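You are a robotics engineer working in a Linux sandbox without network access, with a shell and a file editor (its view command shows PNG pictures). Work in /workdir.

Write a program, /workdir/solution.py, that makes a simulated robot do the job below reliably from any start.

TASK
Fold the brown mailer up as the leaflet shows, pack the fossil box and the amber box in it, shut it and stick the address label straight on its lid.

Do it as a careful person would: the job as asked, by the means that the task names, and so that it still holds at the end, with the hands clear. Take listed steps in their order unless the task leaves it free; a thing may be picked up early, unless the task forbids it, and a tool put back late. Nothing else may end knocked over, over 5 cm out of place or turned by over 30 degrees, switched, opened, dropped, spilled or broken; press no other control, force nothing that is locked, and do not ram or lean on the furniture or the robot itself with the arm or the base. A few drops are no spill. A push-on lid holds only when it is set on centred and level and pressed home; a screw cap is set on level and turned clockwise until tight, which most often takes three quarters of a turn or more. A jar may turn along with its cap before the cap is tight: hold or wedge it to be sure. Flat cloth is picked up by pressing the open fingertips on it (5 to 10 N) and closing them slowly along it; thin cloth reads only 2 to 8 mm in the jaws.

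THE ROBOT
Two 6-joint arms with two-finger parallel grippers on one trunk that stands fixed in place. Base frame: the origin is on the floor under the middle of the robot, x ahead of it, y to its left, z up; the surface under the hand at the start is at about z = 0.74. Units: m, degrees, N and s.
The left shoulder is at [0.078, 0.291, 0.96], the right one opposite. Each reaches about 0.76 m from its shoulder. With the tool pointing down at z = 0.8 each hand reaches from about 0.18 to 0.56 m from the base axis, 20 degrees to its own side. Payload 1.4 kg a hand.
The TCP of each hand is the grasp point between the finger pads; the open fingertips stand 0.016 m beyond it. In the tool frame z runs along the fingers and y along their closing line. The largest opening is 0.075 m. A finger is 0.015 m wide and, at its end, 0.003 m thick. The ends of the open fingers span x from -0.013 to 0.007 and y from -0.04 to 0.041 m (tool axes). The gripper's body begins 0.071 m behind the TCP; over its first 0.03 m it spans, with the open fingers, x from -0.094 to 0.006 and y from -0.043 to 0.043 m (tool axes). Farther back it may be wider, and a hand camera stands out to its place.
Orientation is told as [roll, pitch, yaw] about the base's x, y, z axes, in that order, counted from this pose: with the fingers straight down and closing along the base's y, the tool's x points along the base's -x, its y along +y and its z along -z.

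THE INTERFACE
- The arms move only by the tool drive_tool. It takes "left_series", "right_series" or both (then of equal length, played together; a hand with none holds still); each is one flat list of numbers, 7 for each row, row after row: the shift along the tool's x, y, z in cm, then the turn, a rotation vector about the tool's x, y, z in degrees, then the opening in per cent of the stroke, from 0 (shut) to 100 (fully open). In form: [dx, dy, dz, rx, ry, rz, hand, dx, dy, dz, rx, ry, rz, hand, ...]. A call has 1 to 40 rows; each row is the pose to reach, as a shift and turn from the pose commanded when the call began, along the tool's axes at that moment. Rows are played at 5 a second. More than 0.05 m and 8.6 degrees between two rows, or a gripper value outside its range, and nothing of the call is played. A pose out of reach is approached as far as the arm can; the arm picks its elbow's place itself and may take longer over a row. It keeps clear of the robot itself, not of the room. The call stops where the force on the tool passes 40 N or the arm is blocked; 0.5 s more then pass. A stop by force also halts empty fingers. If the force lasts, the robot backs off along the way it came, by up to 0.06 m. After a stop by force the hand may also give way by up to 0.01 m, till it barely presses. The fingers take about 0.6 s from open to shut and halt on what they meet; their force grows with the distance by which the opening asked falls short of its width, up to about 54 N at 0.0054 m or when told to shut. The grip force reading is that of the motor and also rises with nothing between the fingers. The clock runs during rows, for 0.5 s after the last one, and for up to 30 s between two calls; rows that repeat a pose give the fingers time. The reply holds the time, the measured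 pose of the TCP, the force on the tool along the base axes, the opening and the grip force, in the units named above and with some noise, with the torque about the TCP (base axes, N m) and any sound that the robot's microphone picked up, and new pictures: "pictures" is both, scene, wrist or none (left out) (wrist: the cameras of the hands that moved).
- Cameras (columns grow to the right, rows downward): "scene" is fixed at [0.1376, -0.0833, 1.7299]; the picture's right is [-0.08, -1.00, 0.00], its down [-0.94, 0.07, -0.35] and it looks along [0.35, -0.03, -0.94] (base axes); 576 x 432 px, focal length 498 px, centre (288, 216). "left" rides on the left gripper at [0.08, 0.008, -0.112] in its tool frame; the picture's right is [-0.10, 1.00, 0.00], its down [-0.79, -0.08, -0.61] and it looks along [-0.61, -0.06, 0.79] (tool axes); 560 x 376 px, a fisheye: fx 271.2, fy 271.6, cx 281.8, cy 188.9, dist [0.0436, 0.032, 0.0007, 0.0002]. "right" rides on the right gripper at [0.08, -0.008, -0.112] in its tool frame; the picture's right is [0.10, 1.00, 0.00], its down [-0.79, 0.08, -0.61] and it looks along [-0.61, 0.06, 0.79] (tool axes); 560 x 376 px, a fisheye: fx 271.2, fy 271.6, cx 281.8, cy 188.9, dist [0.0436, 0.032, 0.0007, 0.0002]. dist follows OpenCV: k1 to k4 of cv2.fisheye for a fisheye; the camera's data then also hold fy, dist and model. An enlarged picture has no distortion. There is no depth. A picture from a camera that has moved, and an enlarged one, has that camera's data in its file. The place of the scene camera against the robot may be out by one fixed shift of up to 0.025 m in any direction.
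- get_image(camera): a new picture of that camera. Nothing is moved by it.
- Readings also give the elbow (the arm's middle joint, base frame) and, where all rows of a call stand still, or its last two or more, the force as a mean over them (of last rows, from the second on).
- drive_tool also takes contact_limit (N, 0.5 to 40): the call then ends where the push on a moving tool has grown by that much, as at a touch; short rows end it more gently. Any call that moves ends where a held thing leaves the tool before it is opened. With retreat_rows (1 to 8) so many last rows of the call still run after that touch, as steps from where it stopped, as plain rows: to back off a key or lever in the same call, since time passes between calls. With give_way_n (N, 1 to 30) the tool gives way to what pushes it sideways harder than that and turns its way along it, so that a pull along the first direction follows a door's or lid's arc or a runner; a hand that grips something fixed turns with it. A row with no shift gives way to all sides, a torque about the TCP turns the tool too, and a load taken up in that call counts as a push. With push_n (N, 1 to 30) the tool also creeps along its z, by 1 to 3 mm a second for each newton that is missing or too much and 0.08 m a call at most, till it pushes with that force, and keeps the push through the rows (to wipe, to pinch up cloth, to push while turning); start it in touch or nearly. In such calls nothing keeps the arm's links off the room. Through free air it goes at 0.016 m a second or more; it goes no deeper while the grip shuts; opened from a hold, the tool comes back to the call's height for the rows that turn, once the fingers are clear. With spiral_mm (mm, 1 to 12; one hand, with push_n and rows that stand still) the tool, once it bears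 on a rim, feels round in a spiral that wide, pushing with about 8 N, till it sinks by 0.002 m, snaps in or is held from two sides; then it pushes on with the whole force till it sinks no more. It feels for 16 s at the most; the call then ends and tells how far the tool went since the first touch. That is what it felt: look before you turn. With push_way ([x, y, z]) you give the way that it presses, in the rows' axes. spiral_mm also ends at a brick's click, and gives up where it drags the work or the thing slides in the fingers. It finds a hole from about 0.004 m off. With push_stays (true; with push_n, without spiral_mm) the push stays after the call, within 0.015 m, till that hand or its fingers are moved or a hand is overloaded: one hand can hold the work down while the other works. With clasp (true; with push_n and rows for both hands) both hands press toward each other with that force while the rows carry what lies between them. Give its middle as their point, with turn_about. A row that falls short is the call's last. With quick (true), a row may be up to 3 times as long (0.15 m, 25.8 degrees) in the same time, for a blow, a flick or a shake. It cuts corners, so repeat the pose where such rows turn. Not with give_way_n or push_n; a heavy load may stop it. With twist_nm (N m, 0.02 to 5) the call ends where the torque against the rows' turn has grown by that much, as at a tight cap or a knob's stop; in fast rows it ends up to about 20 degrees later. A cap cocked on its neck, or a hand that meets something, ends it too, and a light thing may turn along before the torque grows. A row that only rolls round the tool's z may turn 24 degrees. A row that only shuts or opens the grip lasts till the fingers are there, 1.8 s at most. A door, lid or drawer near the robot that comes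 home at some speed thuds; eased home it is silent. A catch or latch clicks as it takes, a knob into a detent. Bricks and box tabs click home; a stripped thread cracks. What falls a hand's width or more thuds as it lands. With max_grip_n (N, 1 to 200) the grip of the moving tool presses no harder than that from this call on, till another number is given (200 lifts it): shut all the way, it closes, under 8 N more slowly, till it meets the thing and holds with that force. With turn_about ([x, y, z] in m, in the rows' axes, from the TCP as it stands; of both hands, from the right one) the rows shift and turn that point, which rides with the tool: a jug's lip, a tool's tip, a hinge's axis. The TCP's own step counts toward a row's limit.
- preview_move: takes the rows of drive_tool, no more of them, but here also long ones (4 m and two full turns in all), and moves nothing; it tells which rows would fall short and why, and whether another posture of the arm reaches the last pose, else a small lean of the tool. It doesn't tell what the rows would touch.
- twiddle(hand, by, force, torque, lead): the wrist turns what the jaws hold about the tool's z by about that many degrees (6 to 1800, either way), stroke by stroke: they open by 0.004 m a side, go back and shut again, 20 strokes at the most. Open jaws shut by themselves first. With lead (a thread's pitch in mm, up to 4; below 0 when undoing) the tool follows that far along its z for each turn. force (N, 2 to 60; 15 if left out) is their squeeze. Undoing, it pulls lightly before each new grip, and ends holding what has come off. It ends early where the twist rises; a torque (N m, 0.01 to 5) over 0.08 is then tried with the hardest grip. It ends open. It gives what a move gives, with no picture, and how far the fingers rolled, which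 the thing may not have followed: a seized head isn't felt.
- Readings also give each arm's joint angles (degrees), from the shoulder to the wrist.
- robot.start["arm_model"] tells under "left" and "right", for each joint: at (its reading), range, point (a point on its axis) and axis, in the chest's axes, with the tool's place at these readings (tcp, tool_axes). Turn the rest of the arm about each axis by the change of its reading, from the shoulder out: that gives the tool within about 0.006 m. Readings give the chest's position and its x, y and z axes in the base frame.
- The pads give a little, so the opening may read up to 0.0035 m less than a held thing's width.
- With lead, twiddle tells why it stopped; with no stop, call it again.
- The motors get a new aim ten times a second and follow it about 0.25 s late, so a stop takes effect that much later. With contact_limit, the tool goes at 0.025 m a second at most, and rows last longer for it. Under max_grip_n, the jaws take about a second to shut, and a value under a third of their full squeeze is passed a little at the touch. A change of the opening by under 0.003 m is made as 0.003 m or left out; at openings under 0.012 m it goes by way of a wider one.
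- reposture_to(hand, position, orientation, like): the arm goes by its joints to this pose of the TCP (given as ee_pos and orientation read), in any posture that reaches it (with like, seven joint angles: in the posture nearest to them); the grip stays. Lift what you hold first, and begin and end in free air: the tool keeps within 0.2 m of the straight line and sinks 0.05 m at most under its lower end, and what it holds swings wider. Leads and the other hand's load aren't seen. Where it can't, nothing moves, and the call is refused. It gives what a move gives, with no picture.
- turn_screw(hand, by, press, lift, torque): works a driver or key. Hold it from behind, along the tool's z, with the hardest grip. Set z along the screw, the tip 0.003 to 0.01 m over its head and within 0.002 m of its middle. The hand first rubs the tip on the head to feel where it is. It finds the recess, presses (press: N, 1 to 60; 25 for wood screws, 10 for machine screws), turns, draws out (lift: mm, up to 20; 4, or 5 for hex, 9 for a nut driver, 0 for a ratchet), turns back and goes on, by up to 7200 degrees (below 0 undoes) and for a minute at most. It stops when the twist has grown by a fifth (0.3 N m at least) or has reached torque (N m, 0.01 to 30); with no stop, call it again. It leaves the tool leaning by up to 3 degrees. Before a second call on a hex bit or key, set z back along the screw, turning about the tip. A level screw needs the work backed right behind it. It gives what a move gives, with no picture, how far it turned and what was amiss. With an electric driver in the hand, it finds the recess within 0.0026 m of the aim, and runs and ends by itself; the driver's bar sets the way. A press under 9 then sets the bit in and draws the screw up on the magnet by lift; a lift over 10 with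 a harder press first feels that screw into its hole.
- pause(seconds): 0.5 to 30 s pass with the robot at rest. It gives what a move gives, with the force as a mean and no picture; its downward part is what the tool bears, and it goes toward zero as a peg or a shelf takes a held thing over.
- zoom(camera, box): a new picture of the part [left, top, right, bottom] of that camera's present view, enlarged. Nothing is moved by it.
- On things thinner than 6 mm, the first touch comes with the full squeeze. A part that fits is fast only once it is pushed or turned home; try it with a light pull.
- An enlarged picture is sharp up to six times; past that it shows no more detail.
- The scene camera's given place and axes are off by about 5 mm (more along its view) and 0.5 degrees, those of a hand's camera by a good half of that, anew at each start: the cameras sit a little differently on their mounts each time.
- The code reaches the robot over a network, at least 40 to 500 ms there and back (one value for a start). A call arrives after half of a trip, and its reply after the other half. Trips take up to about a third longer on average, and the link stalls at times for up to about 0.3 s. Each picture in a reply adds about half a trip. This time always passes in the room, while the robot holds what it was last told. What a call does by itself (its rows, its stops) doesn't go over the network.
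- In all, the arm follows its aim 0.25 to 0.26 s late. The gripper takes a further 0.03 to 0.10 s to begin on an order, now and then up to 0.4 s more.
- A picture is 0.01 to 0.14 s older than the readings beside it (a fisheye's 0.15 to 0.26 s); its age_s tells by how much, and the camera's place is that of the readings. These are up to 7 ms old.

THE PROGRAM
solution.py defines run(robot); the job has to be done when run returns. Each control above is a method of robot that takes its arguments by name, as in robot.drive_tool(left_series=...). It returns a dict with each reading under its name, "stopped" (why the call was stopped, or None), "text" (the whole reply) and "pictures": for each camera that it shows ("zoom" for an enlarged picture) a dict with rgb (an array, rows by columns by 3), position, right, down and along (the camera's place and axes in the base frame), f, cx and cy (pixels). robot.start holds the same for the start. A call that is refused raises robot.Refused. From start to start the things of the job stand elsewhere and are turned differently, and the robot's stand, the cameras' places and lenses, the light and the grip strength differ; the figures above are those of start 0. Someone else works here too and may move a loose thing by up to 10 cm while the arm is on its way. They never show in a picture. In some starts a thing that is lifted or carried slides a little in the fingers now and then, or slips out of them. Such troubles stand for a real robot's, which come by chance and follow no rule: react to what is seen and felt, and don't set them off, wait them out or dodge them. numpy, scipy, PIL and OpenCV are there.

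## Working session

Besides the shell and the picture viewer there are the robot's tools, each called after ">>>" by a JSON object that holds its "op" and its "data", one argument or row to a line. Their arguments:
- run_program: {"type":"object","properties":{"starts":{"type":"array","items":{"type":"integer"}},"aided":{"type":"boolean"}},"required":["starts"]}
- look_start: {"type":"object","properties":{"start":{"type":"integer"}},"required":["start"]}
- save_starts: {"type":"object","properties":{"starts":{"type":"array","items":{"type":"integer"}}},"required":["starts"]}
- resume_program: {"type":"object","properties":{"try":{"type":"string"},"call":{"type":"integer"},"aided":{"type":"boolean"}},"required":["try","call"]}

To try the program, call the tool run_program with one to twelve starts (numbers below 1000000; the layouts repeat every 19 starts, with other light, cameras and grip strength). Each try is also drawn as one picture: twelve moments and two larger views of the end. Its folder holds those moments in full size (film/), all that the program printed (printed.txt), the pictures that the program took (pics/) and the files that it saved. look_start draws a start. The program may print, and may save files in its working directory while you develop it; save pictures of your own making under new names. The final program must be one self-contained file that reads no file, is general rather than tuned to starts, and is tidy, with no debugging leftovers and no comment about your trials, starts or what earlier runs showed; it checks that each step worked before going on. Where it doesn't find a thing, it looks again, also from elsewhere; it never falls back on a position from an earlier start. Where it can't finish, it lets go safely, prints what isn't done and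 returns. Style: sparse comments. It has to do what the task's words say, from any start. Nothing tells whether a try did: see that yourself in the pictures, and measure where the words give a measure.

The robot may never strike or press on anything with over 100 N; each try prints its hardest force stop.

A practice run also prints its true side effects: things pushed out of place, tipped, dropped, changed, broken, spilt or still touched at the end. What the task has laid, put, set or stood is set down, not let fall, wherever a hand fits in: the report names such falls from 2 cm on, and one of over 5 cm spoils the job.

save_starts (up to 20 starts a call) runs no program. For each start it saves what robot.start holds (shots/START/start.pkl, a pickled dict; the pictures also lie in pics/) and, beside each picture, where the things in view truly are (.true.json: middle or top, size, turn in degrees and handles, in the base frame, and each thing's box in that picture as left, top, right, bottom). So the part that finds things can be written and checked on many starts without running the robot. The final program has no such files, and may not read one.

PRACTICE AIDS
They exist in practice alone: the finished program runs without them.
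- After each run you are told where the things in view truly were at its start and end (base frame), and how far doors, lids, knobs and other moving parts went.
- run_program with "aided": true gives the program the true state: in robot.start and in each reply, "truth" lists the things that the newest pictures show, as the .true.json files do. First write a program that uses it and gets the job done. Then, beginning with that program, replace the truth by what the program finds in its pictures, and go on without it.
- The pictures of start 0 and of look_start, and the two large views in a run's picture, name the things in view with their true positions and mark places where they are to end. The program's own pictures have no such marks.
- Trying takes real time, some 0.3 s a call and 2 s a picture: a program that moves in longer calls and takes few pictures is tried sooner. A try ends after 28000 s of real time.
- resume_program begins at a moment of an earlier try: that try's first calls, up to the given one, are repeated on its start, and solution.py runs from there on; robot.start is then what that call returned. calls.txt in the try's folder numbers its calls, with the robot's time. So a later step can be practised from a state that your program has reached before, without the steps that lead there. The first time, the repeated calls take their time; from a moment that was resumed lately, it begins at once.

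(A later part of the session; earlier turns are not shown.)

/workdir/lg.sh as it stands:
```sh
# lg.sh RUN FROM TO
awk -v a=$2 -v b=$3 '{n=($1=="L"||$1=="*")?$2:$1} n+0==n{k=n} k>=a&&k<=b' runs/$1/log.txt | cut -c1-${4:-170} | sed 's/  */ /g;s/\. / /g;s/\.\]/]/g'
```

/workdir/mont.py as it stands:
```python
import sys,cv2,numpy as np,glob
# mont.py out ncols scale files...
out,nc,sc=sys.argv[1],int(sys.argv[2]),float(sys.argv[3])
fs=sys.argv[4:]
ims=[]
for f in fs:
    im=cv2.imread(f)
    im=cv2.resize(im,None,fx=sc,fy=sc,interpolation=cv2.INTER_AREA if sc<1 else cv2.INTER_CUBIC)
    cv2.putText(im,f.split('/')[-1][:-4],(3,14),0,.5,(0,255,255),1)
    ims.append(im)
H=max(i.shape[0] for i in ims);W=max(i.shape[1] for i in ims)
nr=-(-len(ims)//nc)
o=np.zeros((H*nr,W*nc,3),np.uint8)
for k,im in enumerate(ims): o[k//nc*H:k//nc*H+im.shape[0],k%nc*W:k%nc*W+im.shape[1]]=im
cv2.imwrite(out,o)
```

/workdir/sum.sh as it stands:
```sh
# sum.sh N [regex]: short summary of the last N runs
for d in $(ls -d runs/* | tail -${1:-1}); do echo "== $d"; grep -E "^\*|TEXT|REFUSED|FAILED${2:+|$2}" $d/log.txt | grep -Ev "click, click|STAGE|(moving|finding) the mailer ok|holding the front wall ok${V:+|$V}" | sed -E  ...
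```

```bash
cd /workdir; for d in runs/094_* runs/093_*; do echo "== $d $(grep -E 'shut<loud' $d/log.txt | sed -n 3,7p | sed -E 's/.*err (\[[^]]*\]).*/\1/;s/  +/ /g' | tr '\n' ' ')  $(grep 'bending the tuck flap ok' $d/log.txt | sed -E 's/.*ok//;s/  +/ /g')"; done; python3 mont.py tmp/a.png 3 0.8 runs/094_start229/film/09_1237s.png runs/094_start229/film/10_1445s.png runs/094_start229/film/11_1492s.png; cat dev.py | head -90
```

```text
== runs/094_start200 [-0.9 0.3 1. ] [-2.5 0. 0.9] [-1.9 0.8 -1.4] [ 2.2 4.7 -1.6] [ 3. 4. -1.1]    [422. 76. 29.] tuck=40 wingL=92 wingR=92(92)
== runs/094_start210 [ 0.9 0.6 -0.3] [-2.3 1.1 -2.5] [-1.8 1.8 -0.2] [ 4.2 1.8 -2.6] [ 2.8 2. -3.3]    [399. 15. 30.] tuck=41 wingL=90 wingR=95(92)
== runs/094_start211 [ 0.6 -0.5 0.8] [-0.4 -0.1 -0.9] [ 1.7 -0.6 1.7] [ 3.1 3.8 -0.3] [ 2.6 3.1 -0.2]    [415. 52. 29.] tuck=42 wingL=91 wingR=97(96)
== runs/094_start22 [-0.8 -0. 0.8] [-4.4 -0.1 0.2] [-1.9 1. -1.9] [ 3.2 4.5 -1. ] [ 2.4 3.5 -0.2]    [413. 37. 30.] tuck=42 wingL=94 wingR=94(94)
== runs/094_start221 [-2.8 -1.3 2.1] [-3. 0.3 -0.9] [ 1.1 -0.6 3.4] [4.7 0.8 0.4] [4.8 1.2 0.8]    [404. 20. 29.] tuck=40 wingL=96 wingR=92(94)
== runs/094_start226 [-3. -0.4 -0.1] [-6.6 -1.2 1.7] [-6.1 -2.9 -3. ] [ 0.2 4.2 -1.6] [-0. 4.3 -1.9]    [410. 79. 35.] tuck=36 wingL=97 wingR=98(98)
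== runs/094_start227 [-1.4 -0.1 2.3] [-4.2 0.5 0.6] [-2.1 0.4 -2.6] [ 2.2 5.9 -0.7] [ 2.4 5.8 -1. ]    [414. 54. 30.] tuck=43 wingL=93 wingR=96(92)
== runs/094_start228 [ 0.4 -0.5 5.5] [-4.2 -0.3 3.7] [-3.3 -0.3 1.9] [3.7 3.3 0.2] [3.7 2.9 0.2]    [390. -26. 29.] tuck=42 wingL=89 wingR=94(93)
== runs/094_start229 [ 1.1 1.3 -4.6] [ 1.1 1.8 -6.5] [ 8.3 -0.3 6.5] [27.7 1. 29.3] [27.3 0.5 24.8]    [394. 13. 31.] tuck=40 wingL=90 wingR=98(91)
== runs/094_start230 [0.1 0.4 2.8] [-10.4 4.6 -1.7] [-5. 2.3 -4.5] [ 2.1 7. -0.2] [2.2 6.5 0. ]    [412. 51. 29.] tuck=38 wingL=94 wingR=102(99)
== runs/094_start231 [-0.9 -0.6 1.3] [-3.5 -0.6 0.7] [-1.2 -0.9 1.3] [ 1.6 2.7 -0. ] [0.6 1.8 0.1]    [411. 38. 29.] tuck=40 wingL=95 wingR=95(95)
== runs/094_start232 [ 0.8 0.1 -0.5] [-2.5 0.2 -0.8] [2. 1.3 3. ] [ 4.1 0.9 -1.4] [ 4.3 0.1 -0.8]    [385. -4. 29.] tuck=40 wingL=94 wingR=95(94)
== runs/093_start200 [1.8 0.3 2.4] [-1. -0.5 2.6] [-3.5 -0.6 -1.6] [ 3.5 3.2 -1.3] [ 4.1 3.1 -1.4]    [426. 77. 29.] tuck=35 wingL=92 wingR=92(94)
== runs/093_start209 [-0.3 0.6 2.5] [-1.6 1.6 -3. ] [ 1.3 1.2 -0.5] [ 7.1 2.7 -0.8] [ 6.5 2.7 -1. ]    [389. -22. 29.] tuck=41 wingL=95 wingR=98(95)
== runs/093_start210 [ 1.9 -0.4 2. ] [-3.6 -0.1 0.6] [-3.3 1.1 -2.3] [ 5.1 1.3 -2.7] [ 3.3 1.3 -3.3]    [402. 16. 29.] tuck=40 wingL=89 wingR=93(91)
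== runs/093_start211   
== runs/093_start214 [ 1.2 -0.7 1.6] [ 0.8 -0.5 -1.2] [2. 1. 2.1] [3.8 2.3 0.9] [3.4 1.2 1.5]    [416. 12. 28.] tuck=40 wingL=96 wingR=95(93)
== runs/093_start215 [1.4 0.6 0.9] [-1.2 0.7 -1.2] [-1.4 1.5 -0.8] [ 2.3 4.4 -0.9] [ 2.1 3.2 -0.4]    [422. 53. 29.] tuck=40 wingL=94 wingR=95(94)
== runs/093_start218 [-0.7 -0.1 1.5] [-3.4 -0.6 2.1] [-4. -0.1 -0.8] [ 2.1 0.8 -0.6] [ 1.3 -0.4 -1.4]    [423. 75. 30.] tuck=39 wingL=93 wingR=100(98)
== runs/093_start22 [-1.6 1.2 1.7] [-3.1 0.7 0.7] [-1.7 0.2 -0.1] [ 1.9 2. -0.7] [ 0.9 1.2 -0.6]    [412. 56. 30.] tuck=41 wingL=94 wingR=95(92)
== runs/093_start221   
== runs/093_start225 [-1.1 -0.1 -3.2] [ 1. 0.2 -3.7] [0.9 0.2 1.1] [ 3.6 4.6 -1. ] [ 3.8 5.4 -0.6]    [395. -22. 29.] tuck=41 wingL=89 wingR=92(92)
== runs/093_start226 [0.5 0.2 0.6] [-9.4 0.3 0.2] [-5.5 1.2 -4.9] [ 3. 9.8 -3.4] [ 2.2 10.2 -3.7]    [412. 79. 36.] tuck=39 wingL=90 wingR=99(98)
== runs/093_start227   
# development harness (not part of the final program)
import pickle,base64,traceback,sys,time
np.set_printoptions(precision=1,suppress=True,linewidth=200)
TRUE_NAMES={'front wall':'front','back wall':'back','lid':'lid','tuck flap':'tuck',**{f'{a} {b}':c+a[0].upper() for a in('left','right') for b,c in(('front ear','earF'),('back ear','earB'),('lid wing','wing'),('outer wall','outer'),('wall top','top'),('inner wall','inner'))}}
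class Dev:log=open('log.txt','w');now={};stage=0;seen={};R=[0,0];pics=();n=0;clock=0;until=None;split=False;ck=None
def LOG(*a):print(*a,file=Dev.log,flush=True)
class Counted:
    def __init__(s,r): s.r_=r;s.start=r.start;s.Refused=r.Refused
    def __getattr__(s,k):
        def f(**a):
            if Dev.n>=Dev.stop:Dev.stop=9999;raise KeyError('stop')
            try:out=getattr(s.r_,k)(**a)
            except s.Refused as e:LOG('   REFUSED',str(e)[:200]);raise
            Dev.n+=1;Dev.clock=out.get('clock',Dev.clock);t=out.get('truth')
            if t and out.get('pictures'):
                Dev.now={x['name']:x for x in(t['things'] if isinstance(t,dict) else t)}
                for name,x in Dev.now.items():
                    if 'centre' in x and 'mailer' not in name and Dev.stage<(9 if name==LABEL else 6):
                        c=np.array(x['centre'])*1000;old=Dev.seen.setdefault(name,c)
                        if norm(c-old)>3:LOG('*',Dev.n,'MOVED',name,(c-old).round());Dev.seen[name]=c
            if 'left_force' in out:Dev.R=[round(norm(out[k+'_force'])) for k in('left','right')]
            ex=[l for l in out['text'].split('\n') if k=='drive_tool' and not l.startswith(('left_','right_','clock','chest','left joints','right joints','truth','stops so far'))]
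            if ex:LOG('   TEXT',str(ex)[:230])
            return out
        return f
def truths():return {TRUE_NAMES[k[13:]]:x['now'] for k,x in Dev.now.items() if k[13:] in TRUE_NAMES and 'now' in x}
def caller():
    f=sys._getframe(2);o=[]
    while f and len(o)<2:
        n=f.f_code.co_name
        if n not in('go','move','swing','go','<lambda>','sight','look','survey','attempt','_attempt','<dictcomp>'):o.append(n)
        f=f.f_back
    return '<'.join(o)
def angles(b,all=True):
    t=truths();return ' '.join(f"{k}={a:.0f}"+(f'({t[k]:.0f})' if k in t else '') for k,a in b.ang.items() if max(abs(a),abs(t.get(k,0)))>3 and(k not in b.fixed or abs(a-t.get(k,a))>3))
_go,_fit,_fm,_ft,_attempt,_best=Rig.go,Rig.fit,fit_mailer,fit_thing,attempt,best_place
def go(s,paths,**k):
    who=caller();pic=any(re.search(p,who) for p in Dev.pics) and not who.startswith('aside')
    if pic and Dev.split and len(paths)==1 and len(listed(*paths.values()))>3 and not sys._getframe(1).f_code.co_name=='swing':
        for w in listed(*paths.values()):go(s,{h:w for h in paths},**k)
        return
    _go(s,paths,**k,**({'pictures':'both'} if pic else{}))
    for h in paths if not who.startswith('aside') else():
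        w=s.now(h);LOG('  ',Dev.n,who,HAND[h][0],w.p.round(),'err',s.tip(h)-w.p,'F',s.force(h),'w',round(s.A[h].w,1),*(['R',*Dev.R] if max(Dev.R)>26 else[]),*([f'{k}={v:.0f}' for k,v in truths().items() if abs(v)>3 and k not in s.fixed] if pic else[]))
def dumped(f):
    def g(cam,C0,y0,S,*name):
        out=f(cam,C0,y0,S,*name);Dev.hits=out[2:];pickle.dump((cam.raw,C0,y0,S,out[0],name[0] if name else truths()),open(f'fit_{Dev.n:03d}.pkl','wb'));return out
    return g
def fit(s,cam,C,J,loose,thing):
    h=LEFT if J[:,9:39].any() else RIGHT if J[:,39:69].any() else 0;old=s.tip(h) if h else 0;share=_fit(s,cam,C,J,loose,thing);m=Dev.now.get(thing or 'brown mailer');k=THING if thing else 0
    est=np.r_[s.x[k:k+2],np.degrees(s.x[k+2])];err=m and est-[*np.array(m['centre'][:2])*1000,m['yaw']+90]
    LOG(' L',Dev.n,HAND.get(h,'scene'),'FAILED'*(not share),'%d/%.2f'%Dev.hits,thing or '',est.round(),'err',err if m else '-',*(['tip',s.tip(h)-old] if h else[]),'' if thing else angles(s));return share
def attempt(b,what,step,done=lambda:True,tries=3):
    def loud():
        save(b)
        try:step()
        except Trouble as t:LOG('* TROUBLE',Dev.n,what,':',t,[f.name for f in traceback.extract_tb(t.__traceback__)][1:-1]);raise
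    def said():
        ok=done();LOG('*',Dev.n,what,'ok' if ok else 'NOT OK',np.r_[b.x[:2],np.degrees(b.x[2])].round(),angles(b));return ok
    return _attempt(b,what,loud,said,tries)
def best_place(b,steps,later=()):
    t=time.time();w,p=_best(b,steps,later);LOG(' plan',getattr(steps[0],'func',steps[0]).__name__,getattr(steps[0],'keywords',''),b.x[:3]*[1,1,57.3],round(w),(p*[1,1,57.3]).round(),comfort(b,steps,np.array([b.x[:3],p])),round(time.time()-t,1));return w,p
Rig.go,Rig.fit,fit_mailer,fit_thing=go,fit,dumped(_fm),dumped(_ft)
def save(b):
    d={n:v for n,v in vars(b).items() if n not in('r','A','eye')};d['put_back']=b.put_back and vars(b.put_back);d['parked']={h:vars(w) for h,w in b.parked.items()};d['A']={h:{n:vars(v) if n in('goal','K') else v for n,v in vars(a).items()} for h,a in b.A.items()}
    d['eye']={n:v for n,v in vars(b.eye).items() if n not in('rgb','feat','raw')};d['at']=Dev.clock,Dev.n;pickle.dump(d,open(f'at_{Dev.n}.pkl','wb'))
def rest(b,first=0,until=None):
    for k in range(first,until or len(STAGES)):Dev.stage=k;save(b);LOG('* STAGE',k,'call',Dev.n,'t',Dev.clock,STAGES[k].__name__);STAGES[k](b)
    save(b)
def restore(robot,d):
    mk=lambda c,v:(lambda o:(vars(o).update(v),o)[1])(c.__new__(c));b=mk(Rig,{'carrying':set(),**d});b.put_back=d.get('put_back') and mk(P,d['put_back']);b.parked={h:mk(P,w) for h,w in d['parked'].items()};b.r=robot;b.eye=mk(Cam,d['eye']);b.eye.rgb=np.zeros((432,576,3));b.A={h:mk(Arm,v) for h,v in d['A'].items()}
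    for h,k in ARM.items():a=b.A[h];a.K=mk(Kin,a.K);a.goal=mk(P,a.goal);a.x=b.x[k:k+30]
    return b
def run(robot):
    robot=Counted(robot)
    try:
        clock,ck,code=min(Dev.jobs,key=lambda j:abs(j[0]-robot.start['clock']))
        if ck:b=restore(robot,pickle.loads(base64.b64decode(ck)));Dev.clock,Dev.n=b.at
        else:b=Rig(robot)
        exec(code,{**globals(),'b':b});save(b);LOG('* ALL DONE',Dev.n,Dev.clock)
    except Exception as e:LOG('* END',Dev.n,repr(e)[:200],[(f.name,f.lineno) for f in traceback.extract_tb(e.__traceback__)][-4:])
    robot.get_image(camera='scene');LOG('* truth',' '.join(f'{k}={v:.0f}' for k,v in truths().items() if abs(v)>3))
```

View /workdir/tmp/a.png

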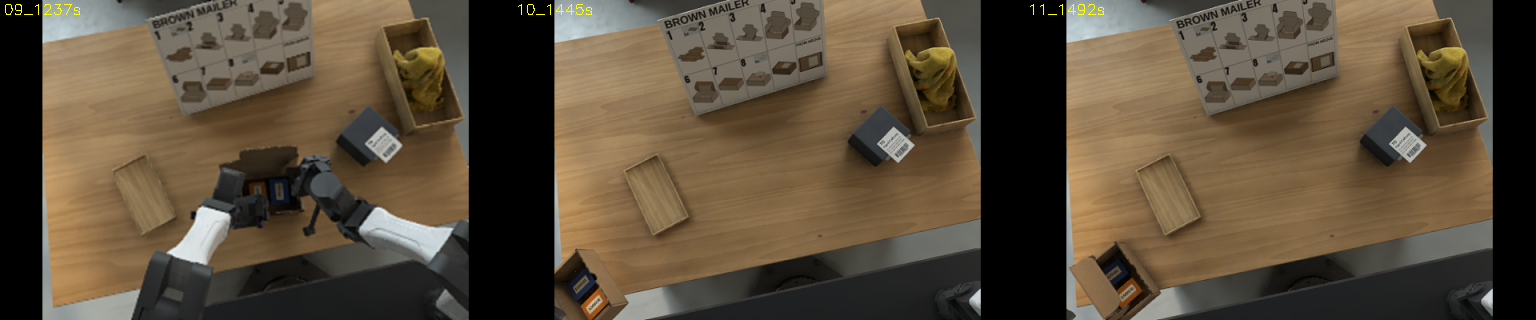

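```bash
cd /workdir; V=" ok " W=190 bash sum.sh 12 | grep -v "truth"
```

```text
== runs/094_start200
* INJECT no scene view of fossil box
* INJECT no scene view of amber box
* INJECT no scene view of address label
 TEXT ['stopped in row 8 (right hand): the held thing left the tool; ']
 TEXT ['stopped in row 3 (left hand): the force on the tool passed its limit at 40 N ; ']
 TEXT ['stopped in row 8 (left hand): the held thing left the tool; ']
* INJECT no scene view of fossil box
* INJECT no scene view of amber box
* INJECT no scene view of address label
* ALL DONE 512 1548.6
== runs/094_start210
 L 25 left FAILED 28/0.16 [379 41 25] err [-29.8 -1.1 16.1] tip [0 0 0] 
* 108 MOVED fossil box [19 14 0]
* 108 MOVED amber box [18 18 0]
 L 108 left FAILED 19/0.10 [398 82 -31] err [ 0.9 0.1 -19.7] tip [0 0 0] front=16(15) back=23
 L 109 right FAILED 17/0.11 [398 82 -31] err [ 0.9 0.1 -19.7] tip [0 0 0] front=16(15) back=23
* 112 MOVED swap tray [19 17 0]
 L 112 scene FAILED 19/0.06 [398 82 -31] err [ 0.9 0.1 -19.7] front=16 back=23
* 121 MOVED fossil box [18 2 0]
* 121 MOVED amber box [14 9 0]
* 128 MOVED swap tray [16 7 0]
 TEXT ['stopped in row 8 (right hand): the held thing left the tool; ']
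 L 396 left FAILED 17/0.27 amber box [401 55 -4] err [ -18.3 1.7 -268.1] tip [0 0 0] 
 L 403 left FAILED 10/0.31 amber box [408 58 -10] err [ -11 5 -274] tip [0 0 0] 
 L 406 left FAILED 12/0.41 amber box [408 55 -10] err [ -11 2 -274] tip [0 0 0] 
* ALL DONE 517 1527.6
== runs/094_start211
* INJECT no scene view of fossil box
* INJECT no scene view of amber box
* INJECT no scene view of address label
* INJECT no scene view of fossil box
* INJECT no scene view of amber box
 L 380 left FAILED 14/0.23 amber box [423 49 -14] err [ -0.5 -0.1 -270.1] tip [0 0 0] 
* INJECT no scene view of amber box
* INJECT no scene view of address label
* ALL DONE 502 1426.7
== runs/094_start22
 L 20 scene FAILED 24/0.22 amber box [546 274 -70] err [ -22 -34 -263] 
 TEXT ['stopped in row 8 (left hand): the held thing left the tool; ']
 TEXT ['stopped in row 8 (right hand): the held thing left the tool; ']
 L 343 left FAILED 14/0.22 amber box [416 81 14] err [-6.2 -2.7 90.2] tip [0 0 0] 
 L 347 scene FAILED 18/0.14 amber box [435 91 -80] err [13 7 -4] 
* ALL DONE 460 1330.2
== runs/094_start221
 TEXT ['stopped in row 8 (left hand): the held thing left the tool; ']
 L 399 left FAILED 14/0.22 amber box [456 29 -5] err [ 9.5 -3.8 -269.4] tip [0 0 0] 
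* ALL DONE 518 1462.0
== runs/094_start226
* TROUBLE 97 creasing the back wall : the edge does not come up ['<lambda>', 'crease_back']
 TEXT ['stopped in row 8 (left hand): the held thing left the tool; ']
 TEXT ['stopped in row 8 (right hand): the held thing left the tool; ']
* ALL DONE 561 1603.3
== runs/094_start227
* INJECT no scene view of fossil box
* INJECT no scene view of amber box
* INJECT no scene view of address label
 TEXT ['stopped in row 8 (left hand): the held thing left the tool; ']
 TEXT ['stopped in row 8 (right hand): the held thing left the tool; ']
* INJECT no scene view of fossil box
* INJECT no scene view of amber box
 L 372 left FAILED 13/0.21 amber box [386 92 11] err [-12 -3.2 -89.6] tip [0 0 0] 
* INJECT no scene view of amber box
* INJECT no scene view of address label
* ALL DONE 502 1417.5
== runs/094_start228
 TEXT ['stopped in row 8 (left hand): the held thing left the tool; ']
 TEXT ['stopped in row 8 (right hand): the held thing left the tool; ']
* INJECT drop fossil box 0
 TEXT ['heard: thud']
* TROUBLE 363 packing the fossil box : the fingers hold 0.0 mm ['step', 'put_box', 'put_box']
* ALL DONE 521 1488.1
== runs/094_start229
 L 25 left FAILED 29/0.16 [382 40 25] err [-23 4.2 18.6] tip [0 0 0] 
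* 108 MOVED fossil box [1 6 0]
* 108 MOVED amber box [2 3 0]
 L 108 left FAILED 35/0.19 [396 83 -31] err [-10.3 8 -16.8] tip [0 0 0] front=15(15) back=24 wingL=3
 L 109 right FAILED 37/0.22 [396 83 -31] err [-10.3 8 -16.8] tip [0 0 0] front=15(15) back=24 wingL=3
* 112 MOVED swap tray [1 5 0]
* INJECT drop fossil box 0
 TEXT ['heard: thud']
* TROUBLE 366 packing the fossil box : the fingers hold 0.3 mm ['step', 'put_box', 'put_box']
 L 408 left FAILED 16/0.25 amber box [397 54 -5] err [ -15.6 0.9 -269 ] tip [0 0 0] 
 L 484 scene FAILED 5/0.01 [394 13 32] err [ 137.9 -514.6 -88.3] lid=65(6) tuck=88(95) wingL=91(92) wingR=98(91)
 L 486 scene FAILED 52/0.12 [570 196 0] err [ 314 -332 -120] lid=65(6) tuck=88(95) wingL=91(92) wingR=98(91)
* TROUBLE 486 shutting the lid : the shut mailer is not to be seen ['<lambda>']
 L 487 scene FAILED 1/0.00 [394 13 32] err [ 137.9 -514.6 -88.3] lid=65(6) tuck=88(95) wingL=91(92) wingR=98(91)
 L 489 scene FAILED 45/0.11 [570 202 0] err [ 314 -326 -120] lid=65(6) tuck=88(95) wingL=91(92) wingR=98(91)
 L 491 left FAILED 1/0.00 [394 13 32] err [ 122.9 -495.6 -87.3] tip [0 0 0] lid=65 tuck=88 wingL=91 wingR=98
 L 492 left FAILED 2/0.01 [394 13 32] err [ 122.9 -495.6 -87.3] tip [0 0 0] lid=65 tuck=88 wingL=91 wingR=98
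* TROUBLE 492 shutting the lid : the mailer is not where it was ['<lambda>', 'shut']
 L 496 scene FAILED 6/0.01 [394 13 32] err [ 122.9 -495.6 -87.3] lid=65(14) tuck=88(78) wingL=91(92) wingR=98(91)
 L 498 scene FAILED 46/0.11 [570 196 0] err [ 299 -313 -119] lid=65(14) tuck=88(78) wingL=91(92) wingR=98(91)
 L 500 left FAILED 1/0.00 [394 13 32] err [ 122.9 -495.6 -87.3] tip [0 0 0] lid=65 tuck=88 wingL=91 wingR=98
 L 501 left FAILED 3/0.01 [394 13 32] err [ 122.9 -495.6 -87.3] tip [0 0 0] lid=65 tuck=88 wingL=91 wingR=98
* TROUBLE 501 shutting the lid : the mailer is not where it was ['<lambda>', 'shut']
 L 505 scene FAILED 1/0.00 [394 13 32] err [ 122.9 -495.6 -87.3] lid=65(14) tuck=88(78) wingL=91(92) wingR=98(91)
 L 507 scene FAILED 54/0.13 [573 190 0] err [ 302 -319 -119] lid=65(14) tuck=88(78) wingL=91(92) wingR=98(91)
* END 507 Unfinished('shutting the lid') [('rest', 1089), ('shut_lid', 1001), ('attempt', 1081), ('attempt', 636)]
== runs/094_start230
* INJECT no scene view of fossil box
* INJECT no scene view of amber box
* INJECT no scene view of address label
 TEXT ['stopped in row 8 (left hand): the held thing left the tool; ']
 TEXT ['stopped in row 8 (right hand): the held thing left the tool; ']
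* INJECT no scene view of fossil box
* INJECT no scene view of amber box
 L 402 left FAILED 15/0.25 amber box [426 55 -14] err [ -1.9 -0.5 -269.1] tip [0 0 0] 
* INJECT no scene view of amber box
 TEXT ['stopped in row 4 (left hand): the held thing left the tool; ']
* INJECT no scene view of address label
* ALL DONE 530 1504.4
== runs/094_start231
 TEXT ['stopped in row 8 (left hand): the held thing left the tool; ']
* TROUBLE 321 packing the amber box : the fingers hold 0.0 mm ['step', 'take_box']
* INJECT drop amber box 1
 TEXT ['heard: thud']
* TROUBLE 339 packing the amber box : the fingers hold 0.0 mm ['step', 'put_box', 'put_box']
* ALL DONE 477 1427.1
== runs/094_start232
 TEXT ['stopped in row 8 (left hand): the held thing left the tool; ']
* ALL DONE 486 1389.9
```

```bash
cd /workdir; bash lg.sh 094_start210 18 30 150; bash lg.sh 094_start210 74 130 150
```

```text
 L 18 scene 133/1.00 address label [ 455 -305 34] err [-12.6 1.1 -0.3] 
* 18 finding the mailer ok [392 3 -35] 
* STAGE 1 call 18 t 27.1 crease_walls
 plan crease_back {'h': 1} [392.1 3.2 -34.9] 33 [378 40 24] [-30 36] 0.5
 plan crease_back {'h': -1} [392.1 3.2 -34.9] 32 [378 80 -30] [-8.2 36 ] 0.5
 plan crease_back {'h': 1} [392.1 3.2 -34.9] 33 [378 40 24] [-30 36] 0.5
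 19 slide<settle l [-20 120 50] err [ 1.5 -1.9 -1 ] F [-0.3 0.3 0.5] w 0.0
 19 slide<settle r [ 0 -120 50] err [-0 -0.8 -0.9] F [-0.1 -0 0.5] w 0.0
 L 20 left 125/0.72 [391 4 -35] err [-10.7 -0.2 0.2] tip [-1.9 2.6 -0.4] 
 L 21 right 129/0.70 [391 4 -35] err [-11.3 0 0.1] tip [ 1.6 -1.3 -0.7] 
 22 slide<settle l [-20 120 14] err [-0 -2.6 -0.4] F [-0 0.4 0.1] w 0.0
 22 slide<settle r [ 0 -120 14] err [ 0.1 0.1 -0.4] F [-0 -0.1 0.4] w 0.0
 23 slide<settle l [-20 120 2] err [-4.9 -2.7 -0.1] F [ 0.6 0.4 -6.4] w 0.0
 23 slide<settle r [ 0 -120 2] err [-1.9 -4.2 2.7] F [ 0.4 1 -9.1] w 0.0
 24 slide<settle l [-144 62 2] err [ 1.2 -1.4 1.7] F [-2 -2.1 -7.6] w 0.0
 24 slide<settle r [ 74 -44 2] err [0.2 4.1 2.2] F [ 1.3 2.8 -6.6] w 0.0
 L 25 left FAILED 28/0.16 [379 41 25] err [-29.8 -1.1 16.1] tip [0 0 0] 
 L 26 right 158/0.79 [378 45 15] err [-30.7 3 5.8] tip [20.2 -0.8 0.5] 
 27 slide<settle l [-45 105 19] err [ 2.2 -1.6 1.5] F [-0.1 -0 -1 ] w 0.0
 27 slide<settle r [ 18 -123 20] err [-1.2 -0.5 -1.7] F [-0 0 0.6] w 0.0
 L 29 scene 249/0.88 [394 42 9] err [-14.4 -0.4 0.5] 
 plan crease_back {'h': 1} [393.6 41.6 9.5] 26 [378 40 30] [-30 36] 0.4
 30 slide<settle l [ 0 120 50] err [ 0.4 -1.2 0.5] F [ 0 0.2 -0.2] w 0.0
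 30 slide<settle r [ -20 -120 50] err [-1.5 -2.1 -0.8] F [0.1 0.3 0.2] w 0.0
 74 under<crease_back l [106 97 121] err [ 2.5 -0.1 3.3] F [-1.9 -1.6 -0.7] w 30.8
 75 let_down<crease_back l [186 97 41] err [-1.1 -0.3 1.1] F [ 0 -0.2 -0.4] w 30.4
 76 let_down<crease_back l [201 102 41] err [-1.6 0 -0 ] F [ 0.2 0 -0.1] w 30.4
 L 77 left 96/0.68 [382 41 29] err [-14.9 1.5 0 ] tip [ 0.3 -1 1 ] back=22(22)
 L 78 scene 178/0.81 [382 40 29] err [-14.9 1.5 0 ] back=22(22)
* 78 creasing the back wall ok [382 40 29] back=22(22)
 79 press_down<crease_front r [-65 -15 43] err [0.2 1.1 0.4] F [ 0 -0.2 -0.1] w 0.0
 L 80 right 120/0.91 [382 40 29] err [-14.7 1.3 0.1] tip [-0 -0.6 -0.5] back=23(21)
 81 press_down<crease_front r [-65 -15 20] err [ 0.4 0.5 -0.6] F [-0.1 -0.1 0.4] w 0.0
 82 press_down<crease_front r [-65 -15 5] err [0.6 0.5 0.6] F [ 0 -0.1 -0.2] w 0.0
 83 bear<press_down r [-65 -15 3] err [0.5 2.3 2.1] F [ 2.2 0.7 -16 ] w 0.0
 84 under<crease_front l [200 102 87] err [0.6 0.5 2.5] F [ 0.1 -0.3 -0.9] w 30.4
 L 85 left 111/0.65 [383 40 29] err [-14.3 1.2 0.1] tip [-1.4 0.6 -0.3] back=22(21)
 86 under<crease_front l [201 102 64] err [ 1 -0.1 2.1] F [ 0 -0.2 -0.7] w 30.4
 87 under<crease_front l [201 102 40] err [-0.2 0.1 -1.8] F [-0.1 0.2 0.7] w 30.4
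 88 under<crease_front l [186 97 40] err [ 1.8 4.3 -2.6] F [-1.2 -0.8 1.1] w 30.8
 89 under<crease_front l [103 96 143] err [-0.1 2.4 -2.9] F [-1.1 -0.5 1.7] w 30.8
 90 crease_front<loud l [106 93 145] err [-3.5 2.7 0.9] F [-0.6 -0.6 0.5] w 5.7
 91 crease_front<loud l [106 93 145] err [-1.6 1.5 1 ] F [-0.9 -0.4 0.6] w 1.9
 92 crease_front<loud l [ 42 93 203] err [ 0.7 1.7 -1 ] F [-1.5 -0.3 0.8] w 1.9
 94 crease_front<loud l [ 60 93 194] err [-2.2 0.1 1.2] F [-0.9 -0.2 0.1] w 29.6
 95 let_down<crease_front l [159 97 110] err [-0.2 0.7 1.6] F [-0.2 -0.5 -0.5] w 29.6
 96 let_down<crease_front l [174 102 110] err [-0.1 0.3 1.6] F [ 0 -0.3 -0.6] w 29.6
 97 lift_off<crease_front r [-65 -15 63] err [-1.5 -1.4 -1.6] F [0 0.2 0.6] w 0.0
 L 98 right 108/0.89 [383 40 29] err [-15.3 1.1 0.1] tip [-0.4 0.5 -0.3] front=14(15) back=23(23) wingL=4(1)
 L 99 left 101/0.66 [383 40 29] err [-15.4 1.5 0.1] tip [-1.1 -0.5 -0.3] front=15(15) back=23(23)
 L 100 scene 183/0.76 [383 40 29] err [-15.4 1.2 0.1] front=16(15) back=23(23)
* 100 creasing the front wall ok [383 40 29] front=16(15) back=23(23)
* STAGE 2 call 101 t 224.2 stand_back
 plan raise_back {'h': 1} [382.6 40.2 29.1] 24 [390 20 30] [18 22.4] 0.4
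 plan raise_back {'h': -1} [382.6 40.2 29.1] 28 [390 80 -30] [-30 32] 0.4
 plan raise_back {'h': -1} [382.6 40.2 29.1] 18 [390 80 -30] [-30 32] 0.3
 102 slide<settle l [-20 120 50] err [ 1.1 -1.4 -0.2] F [-0.2 0.2 0.6] w 0.0
 102 slide<settle r [ -20 -120 50] err [-0.8 2 0.4] F [ 0.1 -0.4 -0.3] w 0.0
 L 103 left 110/0.60 [383 40 29] err [-15.2 1.5 0.1] tip [-0.1 -3.3 0.2] front=16(15) back=23
 L 104 right 132/0.79 [383 40 29] err [-14.8 1.4 0.1] tip [-0.2 -0.4 0.7] front=16(15) back=23
 105 slide<settle l [-20 120 14] err [-1.4 2.9 -2.8] F [-0.1 0.1 2.4] w 0.0
 105 slide<settle r [ -20 -120 14] err [-0.2 2.1 -0.3] F [-0 -0.4 0.1] w 0.0
 106 slide<settle l [-20 120 2] err [-4 7.5 0.4] F [ 0.6 -1.1 -8.1] w 0.0
 106 slide<settle r [ -20 -120 2] err [-2.6 1.6 2.7] F [ 0.6 -0.3 -7.5] w 0.0
 107 slide<settle l [122 117 2] err [ 7.7 -4 -0.7] F [ 1.9 -0.6 -4.5] w 0.0
 107 slide<settle r [-88 -10 2] err [8.7 0.3 4.2] F [-0.9 3.6 -7.2] w 0.0
* 108 MOVED fossil box [19 14 0]
* 108 MOVED amber box [18 18 0]
 L 108 left FAILED 19/0.10 [398 82 -31] err [ 0.9 0.1 -19.7] tip [0 0 0] front=16(15) back=23
 L 109 right FAILED 17/0.11 [398 82 -31] err [ 0.9 0.1 -19.7] tip [0 0 0] front=16(15) back=23
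 110 slide<settle l [-24 126 16] err [1.9 0.4 1 ] F [-0.1 -0 -0.3] w 0.0
 110 slide<settle r [ -23 -117 21] err [ 2.5 -0.7 -0 ] F [-0.5 0.1 -0 ] w 0.0
* 112 MOVED swap tray [19 17 0]
 L 112 scene FAILED 19/0.06 [398 82 -31] err [ 0.9 0.1 -19.7] front=16 back=23
 L 114 scene 255/0.87 [383 82 -11] err [-13.8 -0.2 -0.1] front=17 back=23
 plan raise_back {'h': -1} [383.2 81.8 -11.1] 20 [390 80 -30] [-5.8 31.5] 0.4
 115 slide<settle l [-20 120 50] err [-1.6 -1.7 0.8] F [ 0.3 0.4 -0.7] w 0.0
 115 slide<settle r [ -20 -120 50] err [1.7 0.5 2.2] F [-0.1 0.2 -1 ] w 0.0
 L 116 left 143/0.83 [384 83 -11] err [-12.8 1.1 -0.2] tip [-0.2 -1.7 0.9] front=17(15) back=22
 L 117 right 137/0.78 [384 83 -11] err [-12.8 1.3 -0.2] tip [-0.3 0.1 -0.4] front=17(15) back=22
 118 slide<settle l [-20 120 14] err [0.4 0.4 2.2] F [ 0.2 -0.1 -1.5] w 0.0
 118 slide<settle r [ -20 -120 14] err [-0.3 -0.9 0.9] F [ 0.1 0.2 -0.7] w 0.0
 119 slide<settle l [-20 120 2] err [-4.6 -0.4 0.3] F [ 0.6 0.1 -6.8] w 0.0
 119 slide<settle r [ -20 -120 2] err [-2.6 -3.7 2.6] F [ 0.6 0.8 -8.2] w 0.0
 120 slide<settle l [ 22 119 2] err [-3.3 1.8 -0.1] F [ 0.1 3 -6.3] w 0.0
 120 slide<settle r [ -55 -112 2] err [ 8.1 -1.6 3.3] F [-3.6 3 -7.6] w 0.0
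* 121 MOVED fossil box [18 2 0]
* 121 MOVED amber box [14 9 0]
 L 121 left 145/0.81 [389 81 -23] err [-14.3 0.4 0.1] tip [13.2 2.4 0.6] front=16(15) back=22
 L 122 right 141/0.84 [389 82 -23] err [-14.3 1.1 0.1] tip [ 0.2 -3 -0.8] front=16(15) back=22
 123 slide<settle l [ 6 121 2] err [16 -0.9 0.5] F [ 1.7 -0.2 -4.1] w 0.0
 123 slide<settle r [ -41 -121 2] err [-4.5 4.3 3.2] F [-2.7 0.9 -7.6] w 0.0
 L 124 left 145/0.79 [390 82 -31] err [-14.6 0.9 0.3] tip [15.6 -0.5 0.1] front=16(15) back=22
 L 125 right 139/0.90 [391 83 -31] err [-13.3 1.6 0.2] tip [-0.8 -0.9 -0.3] front=16(15) back=22
 126 slide<settle l [ 4 121 18] err [1.6 0.8 1 ] F [-0.1 -0.1 -0.3] w 0.0
 126 slide<settle r [ -31 -123 20] err [ 1.3 -0.5 -0.8] F [-0.3 -0 0.5] w 0.0
* 128 MOVED swap tray [16 7 0]
 L 128 scene 249/0.86 [390 82 -31] err [-14.1 0.9 0 ] front=16 back=22
* 128 moving the mailer ok [390 82 -31] front=16 back=22
 129 press_down<hold_side l [-15 186 43] err [ 1.8 -1 0.2] F [-0.2 0.2 -0.1] w 30.0
 L 130 left 137/0.64 [391 83 -31] err [-12.9 1.7 -0 ] tip [-0.8 -1.9 -0 ] front=16(15) back=22(21)
```

```bash
cd /workdir; bash lg.sh 094_start231 312 328 150; grep -B3 -A3 "40 N" runs/094_start200/log.txt | cut -c1-170;  grep -B3 -A3 "row 4 (left" runs/094_start230/log.txt | cut -c1-170; bash lg.sh 094_start226 40 110 130 | grep -E "^ L|\*"
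```

```text
 312 put_box<put_box l [-45 170 185] err [-0.6 -1.1 1.1] F [ 0.5 0.1 -0.8] w 55.0
* 313 packing the fossil box ok [416 43 12] 
 L 315 scene 76/0.76 amber box [563 304 -77] err [ -4.8 -4 -270.2] 
 316 take_box<step l [197 231 90] err [ 3.4 -1.2 3.8] F [-0.2 0.1 -0.8] w 72.2
 L 317 left 52/0.74 amber box [563 305 -77] err [ -4.9 -3.2 -270.3] tip [ 0.5 -1.1 1.8] 
 318 take_box<step l [197 232 45] err [ 1.6 -1.7 1.1] F [-0.2 0.3 -0.1] w 72.2
 L 319 left 22/0.29 amber box [564 305 -77] err [ 25.5 2.4 -269.4] tip [-1.2 -1.2 1.1] 
 320 take_box<step l [199 232 10] err [-2.8 -4.3 14.5] F [ 1.6 -0.3 -6.7] w 72.2
 321 take_box<step l [199 232 9] err [ 0.5 -5.4 16.5] F [ 1.3 -0.2 -6.9] w 0.0
* TROUBLE 321 packing the amber box : the fingers hold 0.0 mm ['step', 'take_box']
 322 withdraw<recover l [199 232 9] err [ 6.8 -6 17.2] F [ 0.5 0 -4.4] w 26.1
 323 withdraw<recover l [198 252 74] err [-3.5 -4.3 -2.2] F [0.3 0.8 0.7] w 26.1
 L 325 scene 216/0.59 [416 42 12] err [-2.9 -2.1 -0.2] 
 L 327 scene 73/0.73 amber box [543 299 -77] err [ -5.1 -4.2 -270 ] 
 328 take_box<step l [177 232 90] err [ 0.1 -0.6 -0.9] F [-0.1 0.2 0.3] w 71.8
   256 bear<play l [-56.  60.   7.] err [ 1.4 -2.   2.5] F [  0.1  -0.5 -19.2] w 2.1
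   257 roll_side<close_side r [ -5. -87.  35.] err [ 0.1 -1.7  3.9] F [ 1.   5.5 -5.7] w 21.1
   258 turn_down<close_side r [ -5. -74.  17.] err [-0.3 -2.5 -0.7] F [-0.1  3.3  0.1] w 26.4
   TEXT ['stopped in row 3 (left hand): the force on the tool passed its limit at 40 N (the readings are from after the stop); the commanded pose is now the measured one'
   262 bear<play l [-56.  60.   7.] err [ 4.4 -1.5  3.3] F [ -0.1  -1.  -17.8] w 2.1
   263 lock_side<close_side r [ -5. -82.  18.] err [2.  1.2 1.2] F [-0.2 -0.1 -0.1] w 8.9
   264 lock_side<close_side r [ -5. -82.  18.] err [ 1.1 -0.1 -0.4] F [-0.4 -0.   0.5] w 8.9
   472 shut<loud l [ 42.  25. 200.] err [-0.6 -2.7  1.9] F [ 0.2  0.4 -0.4] w 65.5
   473 shut<loud l [  4.  25. 145.] err [0.1 0.4 2.8] F [ 0.8 -0.4 -5.8] w 54.7
   474 shut<loud l [ 24.  25. 135.] err [-10.4   4.6  -1.7] F [ 0.8 -0.3 -4. ] w 39.6
   TEXT ['stopped in row 4 (left hand): the held thing left the tool; the commanded pose is now the measured one']
   478 shut<loud l [-24.  25.  81.] err [-5.   2.3 -4.5] F [ 1.1 -0.2 -2.2] w 38.5
   479 shut<loud l [-14.  25.  65.] err [ 2.1  7.  -0.2] F [-0.1 -1.4 -7.4] w 66.6
   480 shut<loud l [-14.  25.  65.] err [2.2 6.5 0. ] F [ -0.1  -1.4 -15.4] w 66.6
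 L 46 right 88/0.66 [321 21 -9] err [-0.1 0.7 0.4] tip [ 0.3 -1 0.2] 
 L 47 scene 222/0.88 [321 21 -9] err [0.2 0.6 0.4] 
 L 49 right 90/0.66 [322 21 -9] err [0.5 0.7 0.4] tip [-0.4 0.5 -0.2] 
 L 56 right 97/0.71 [322 21 -9] err [0.8 0.8 0.4] tip [ 0 -0.1 0.3] 
 L 57 scene 216/0.85 [322 21 -9] err [0.9 0.7 0.4] 
 L 59 right 97/0.70 [322 21 -9] err [1 0.7 0.4] tip [-0.2 0.8 -0.1] 
 L 66 right 103/0.75 [322 21 -9] err [1 0.7 0.5] tip [ 0.1 -0.8 0.2] 
 L 67 scene 216/0.85 [322 21 -9] err [1.1 0.7 0.5] 
 L 69 right 105/0.76 [322 21 -9] err [1.2 0.7 0.5] tip [-0 0.1 0.4] 
 L 76 right 106/0.77 [322 21 -9] err [0.2 1.7 0.5] tip [-0.1 -0.2 0.3] 
 L 77 scene 218/0.85 [322 21 -9] err [0.3 1.7 0.5] 
 L 79 right 112/0.81 [322 21 -9] err [0.4 1.7 0.5] tip [-0.1 0.1 0.2] 
 L 86 right 110/0.81 [322 21 -9] err [0.5 1.7 0.5] tip [-0.1 -0.1 0.2] 
 L 87 scene 219/0.87 [323 21 -9] err [0.5 1.7 0.5] 
 L 89 right 113/0.81 [323 21 -9] err [0.6 1.7 0.5] tip [-0.2 0.4 0 ] earBR=3(0)
 L 96 right 115/0.82 [323 21 -9] err [0.7 1.7 0.5] tip [-0.2 0.1 -0.2] earBR=3(0)
 L 97 scene 211/0.83 [323 21 -9] err [0.7 1.7 0.5] earBR=3(0)
* TROUBLE 97 creasing the back wall : the edge does not come up ['<lambda>', 'crease_back']
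 L 101 scene 220/0.85 [323 20 -9] err [0.9 1.4 0.5] earBR=3(0)
 L 103 right 110/0.79 [323 21 -9] err [1.2 1.6 0.5] tip [-0.3 -0 0.5] earBR=3(0)
 L 110 right 112/0.82 [323 21 -9] err [1.1 1.6 0.5] tip [ 0.3 -0.2 0.1] earBR=3(0)
```

```bash
cd /workdir; bash lg.sh 094_start226 36 57 130; echo; bash lg.sh 094_start226 101 135 130; for d in runs/094_* runs/093_*; do echo -n "$(basename $d): $(grep -E 'flick<' $d/log.txt | wc -l) "; done; echo; grep -h -A1 -E "take_box<step l \[.* 4[45]\.?\]" runs/09[34]*/log.txt | grep " L " | awk '{print $4}' | tr '\n' ' '
```

```text
 36 press_down<crease_back l [ 0 -5 5] err [0.5 2.9 2 ] F [ 0.3 -1.4 -2.3] w 29.5
 37 bear<press_down l [ 0 -5 3] err [0.9 2.2 3.9] F [ 3.6 -2.7 -18.5] w 29.5
 38 flick<<genexpr> r [ 209 -101 35] err [1.1 0.1 0.3] F [-0.2 0 0 ] w 29.0
 L 39 right 93/0.67 [320 20 -9] err [-0.6 0.5 0.3] tip [-1.5 -1.6 0.7] 
 40 flick<<genexpr> r [ 209 -101 12] err [-0.8 -0.7 0.1] F [ 0 0.1 -0.1] w 29.0
 41 flick<<genexpr> r [ 209 -101 -1] err [ 0.6 -0.7 1 ] F [-0.1 0.2 -0.3] w 29.0
 42 flick<<genexpr> r [201 -98 -0] err [ 0.4 -1.9 0.1] F [-2 1 -1.1] w 29.3
 43 flick<<genexpr> r [201 -98 -0] err [ 0 -2 0.6] F [-3.8 1.6 -4.3] w 29.3
 44 flick<<genexpr> r [ 164 -100 97] err [-31.3 4.2 -3.7] F [-0.2 0.2 0.9] w 29.0
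 45 flick<<genexpr> r [ 208 -105 45] err [-1.7 -0.1 -1.4] F [ 0.1 -0 0.4] w 29.0
 L 46 right 88/0.66 [321 21 -9] err [-0.1 0.7 0.4] tip [ 0.3 -1 0.2] 
 L 47 scene 222/0.88 [321 21 -9] err [0.2 0.6 0.4] 
 48 flick<<genexpr> r [ 209 -101 35] err [-0.3 -1 -0.6] F [-0.1 0.1 0.2] w 29.0
 L 49 right 90/0.66 [322 21 -9] err [0.5 0.7 0.4] tip [-0.4 0.5 -0.2] 
 50 flick<<genexpr> r [ 209 -101 12] err [ 0.1 -0.4 -0.2] F [-0.1 0.1 0.1] w 29.0
 51 flick<<genexpr> r [ 209 -101 -1] err [-0.4 -1.7 1.1] F [ 0 0.4 -0.4] w 28.8
 52 flick<<genexpr> r [200 -98 0] err [ 0.9 -1.9 0.4] F [-2 1 -1.2] w 29.3
 53 flick<<genexpr> r [200 -98 0] err [ 0.1 -2.6 0.5] F [-3.8 1.7 -4.3] w 29.3
 54 flick<<genexpr> r [ 164 -101 97] err [-31.8 4.9 -3 ] F [-0.1 0.2 0.7] w 29.0
 55 flick<<genexpr> r [ 208 -105 45] err [-1.6 -1.6 -2.3] F [0 0.2 0.6] w 29.0
 L 56 right 97/0.71 [322 21 -9] err [0.8 0.8 0.4] tip [ 0 -0.1 0.3] 
 L 57 scene 216/0.85 [322 21 -9] err [0.9 0.7 0.4] 

 L 101 scene 220/0.85 [323 20 -9] err [0.9 1.4 0.5] earBR=3(0)
 102 flick<<genexpr> r [ 209 -101 35] err [-2.8 -0.4 -3.4] F [ 0.1 -0.1 1 ] w 29.0
 L 103 right 110/0.79 [323 21 -9] err [1.2 1.6 0.5] tip [-0.3 -0 0.5] earBR=3(0)
 104 flick<<genexpr> r [ 209 -101 12] err [-0.5 0.3 -1.9] F [-0.1 -0.1 0.7] w 29.0
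 105 flick<<genexpr> r [ 209 -101 -1] err [-0.2 0.9 2.7] F [ 0.2 0 -0.8] w 29.0
 106 flick<<genexpr> r [201 -98 2] err [ 1.9 -0.3 0.5] F [-2.2 0.7 -1 ] w 29.3
 107 flick<<genexpr> r [201 -98 2] err [ 0.9 -0.9 0.8] F [-3.9 1.5 -4.2] w 29.3
 108 flick<<genexpr> r [164 -99 97] err [-35.1 1.9 -4.8] F [0.2 0.4 1.3] w 29.0
 109 flick<<genexpr> r [ 209 -104 45] err [-2.7 -0.6 1 ] F [ 0.3 0.1 -0.5] w 29.0
 L 110 right 112/0.82 [323 21 -9] err [1.1 1.6 0.5] tip [ 0.3 -0.2 0.1] earBR=3(0)
 L 111 scene 222/0.88 [323 20 -9] err [1.2 1.5 0.5] earBR=3(0)
 112 flick<<genexpr> r [ 209 -101 35] err [-1.1 -0.6 1.6] F [ 0.2 0.2 -0.6] w 29.0
 L 113 right 111/0.80 [323 21 -9] err [1.3 1.6 0.5] tip [-0.3 -0.2 0.2] earBR=3(0)
 114 flick<<genexpr> r [ 209 -101 12] err [-0.9 -1.1 -1.9] F [-0.1 0.1 0.6] w 29.0
 115 flick<<genexpr> r [ 209 -101 -1] err [-1.1 -1.4 3 ] F [ 0.3 0.4 -1.1] w 29.0
 116 flick<<genexpr> r [200 -98 2] err [ 0.4 -3.6 0.1] F [-2 1.2 -1.2] w 29.3
 117 flick<<genexpr> r [200 -98 2] err [-0.4 -3.6 -0.1] F [-3.8 1.8 -4.2] w 29.3
 118 flick<<genexpr> r [ 163 -102 97] err [-2.3 -0.3 2.1] F [-4 1.8 -1 ] w 29.3
 119 flick<<genexpr> r [ 207 -106 45] err [-1.2 -2.8 -1.7] F [-0 0.4 0.4] w 29.0
 L 120 right 101/0.76 [323 21 -9] err [1.4 1.6 0.5] tip [ 0.1 -0.7 -0.4] back=10(10) earBR=3(0)
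 L 121 scene 205/0.81 [323 21 -9] err [1.5 1.6 0.5] back=10(10) earBR=3(0)
 122 under<crease_back r [ 210 -102 54] err [-2 0 -1.8] F [ 0.1 -0.1 0.5] w 29.0
 L 123 right 97/0.72 [324 20 -8] err [1.9 1.3 0.5] tip [-0.3 0.3 -0.2] back=10(10) earBR=3(0)
 124 under<crease_back r [ 210 -102 32] err [0.8 0.1 1.7] F [-0.1 0.1 -0.4] w 29.0
 125 under<crease_back r [ 210 -102 12] err [-1.2 -1 -0.1] F [ 0.1 0.2 -0 ] w 29.0
 126 under<crease_back r [194 -97 12] err [ 3.4 -6.5 -0.8] F [-1.7 1.5 0.7] w 29.3
 127 under<crease_back r [107 -97 121] err [ 5.3 -3 3.7] F [-2.3 2.2 -0.8] w 29.3
 128 let_down<crease_back r [186 -97 41] err [-1.4 0.2 1.5] F [-0 0.2 -0.4] w 29.0
 129 let_down<crease_back r [ 202 -102 41] err [-2.4 0.9 1.1] F [ 0.3 -0 -0.4] w 29.0
 L 130 right 95/0.70 [324 20 -8] err [2 0.8 0.5] tip [-0.3 0.3 -0.1] back=21(21)
 L 131 scene 203/0.82 [324 20 -8] err [2 0.8 0.5] back=21(21)
* 131 creasing the back wall ok [324 20 -8] back=21(21)
 132 press_down<crease_front l [-65 15 43] err [ 1 -0.6 -1.1] F [-0.3 0.2 1.1] w 0.0
 L 133 left 110/0.81 [324 20 -8] err [1.8 0.9 0.6] tip [1.3 1.6 0.2] back=21(20)
 134 press_down<crease_front l [-65 15 20] err [-0.3 1.1 -2.6] F [-0.3 0.2 2.1] w 0.0
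 135 press_down<crease_front l [-65 15 5] err [ 1.3 -0.1 0.6] F [-0.1 -0.1 -0.3] w 0.0
094_start200: 28 094_start210: 35 094_start211: 28 094_start22: 28 094_start221: 35 094_start226: 84 094_start227: 35 094_start228: 42 094_start229: 35 094_start230: 28 094_start231: 28 094_start232: 21 093_start200: 35 093_start209: 35 093_start210: 42 093_start211: 0 093_start214: 35 093_start215: 28 093_start218: 35 093_start22: 35 093_start221: 28 093_start225: 35 093_start226: 28 093_start227: 35 
84/1.00 76/1.00 80/0.99 57/0.76 78/1.00 59/0.78 80/1.00 64/0.88 75/0.96 51/0.67 78/1.00 39/0.52 65/0.83 56/0.75 83/0.99 61/0.78 65/0.88 FAILED 53/0.66 64/0.84 62/0.78 59/0.75 79/1.00 74/0.99 78/1.00 66/0.88 67/0.85 61/0.80 80/1.00 53/0.71 83/0.99 78/0.99 82/1.00 62/0.82 61/0.78 55/0.73 76/0.95 75/0.94 65/0.86 82/1.00 78/0.97 65/0.86 77/0.99 59/0.78 82/1.00 22/0.29 61/0.81 55/0.73 80/0.96 75/0.97 
```

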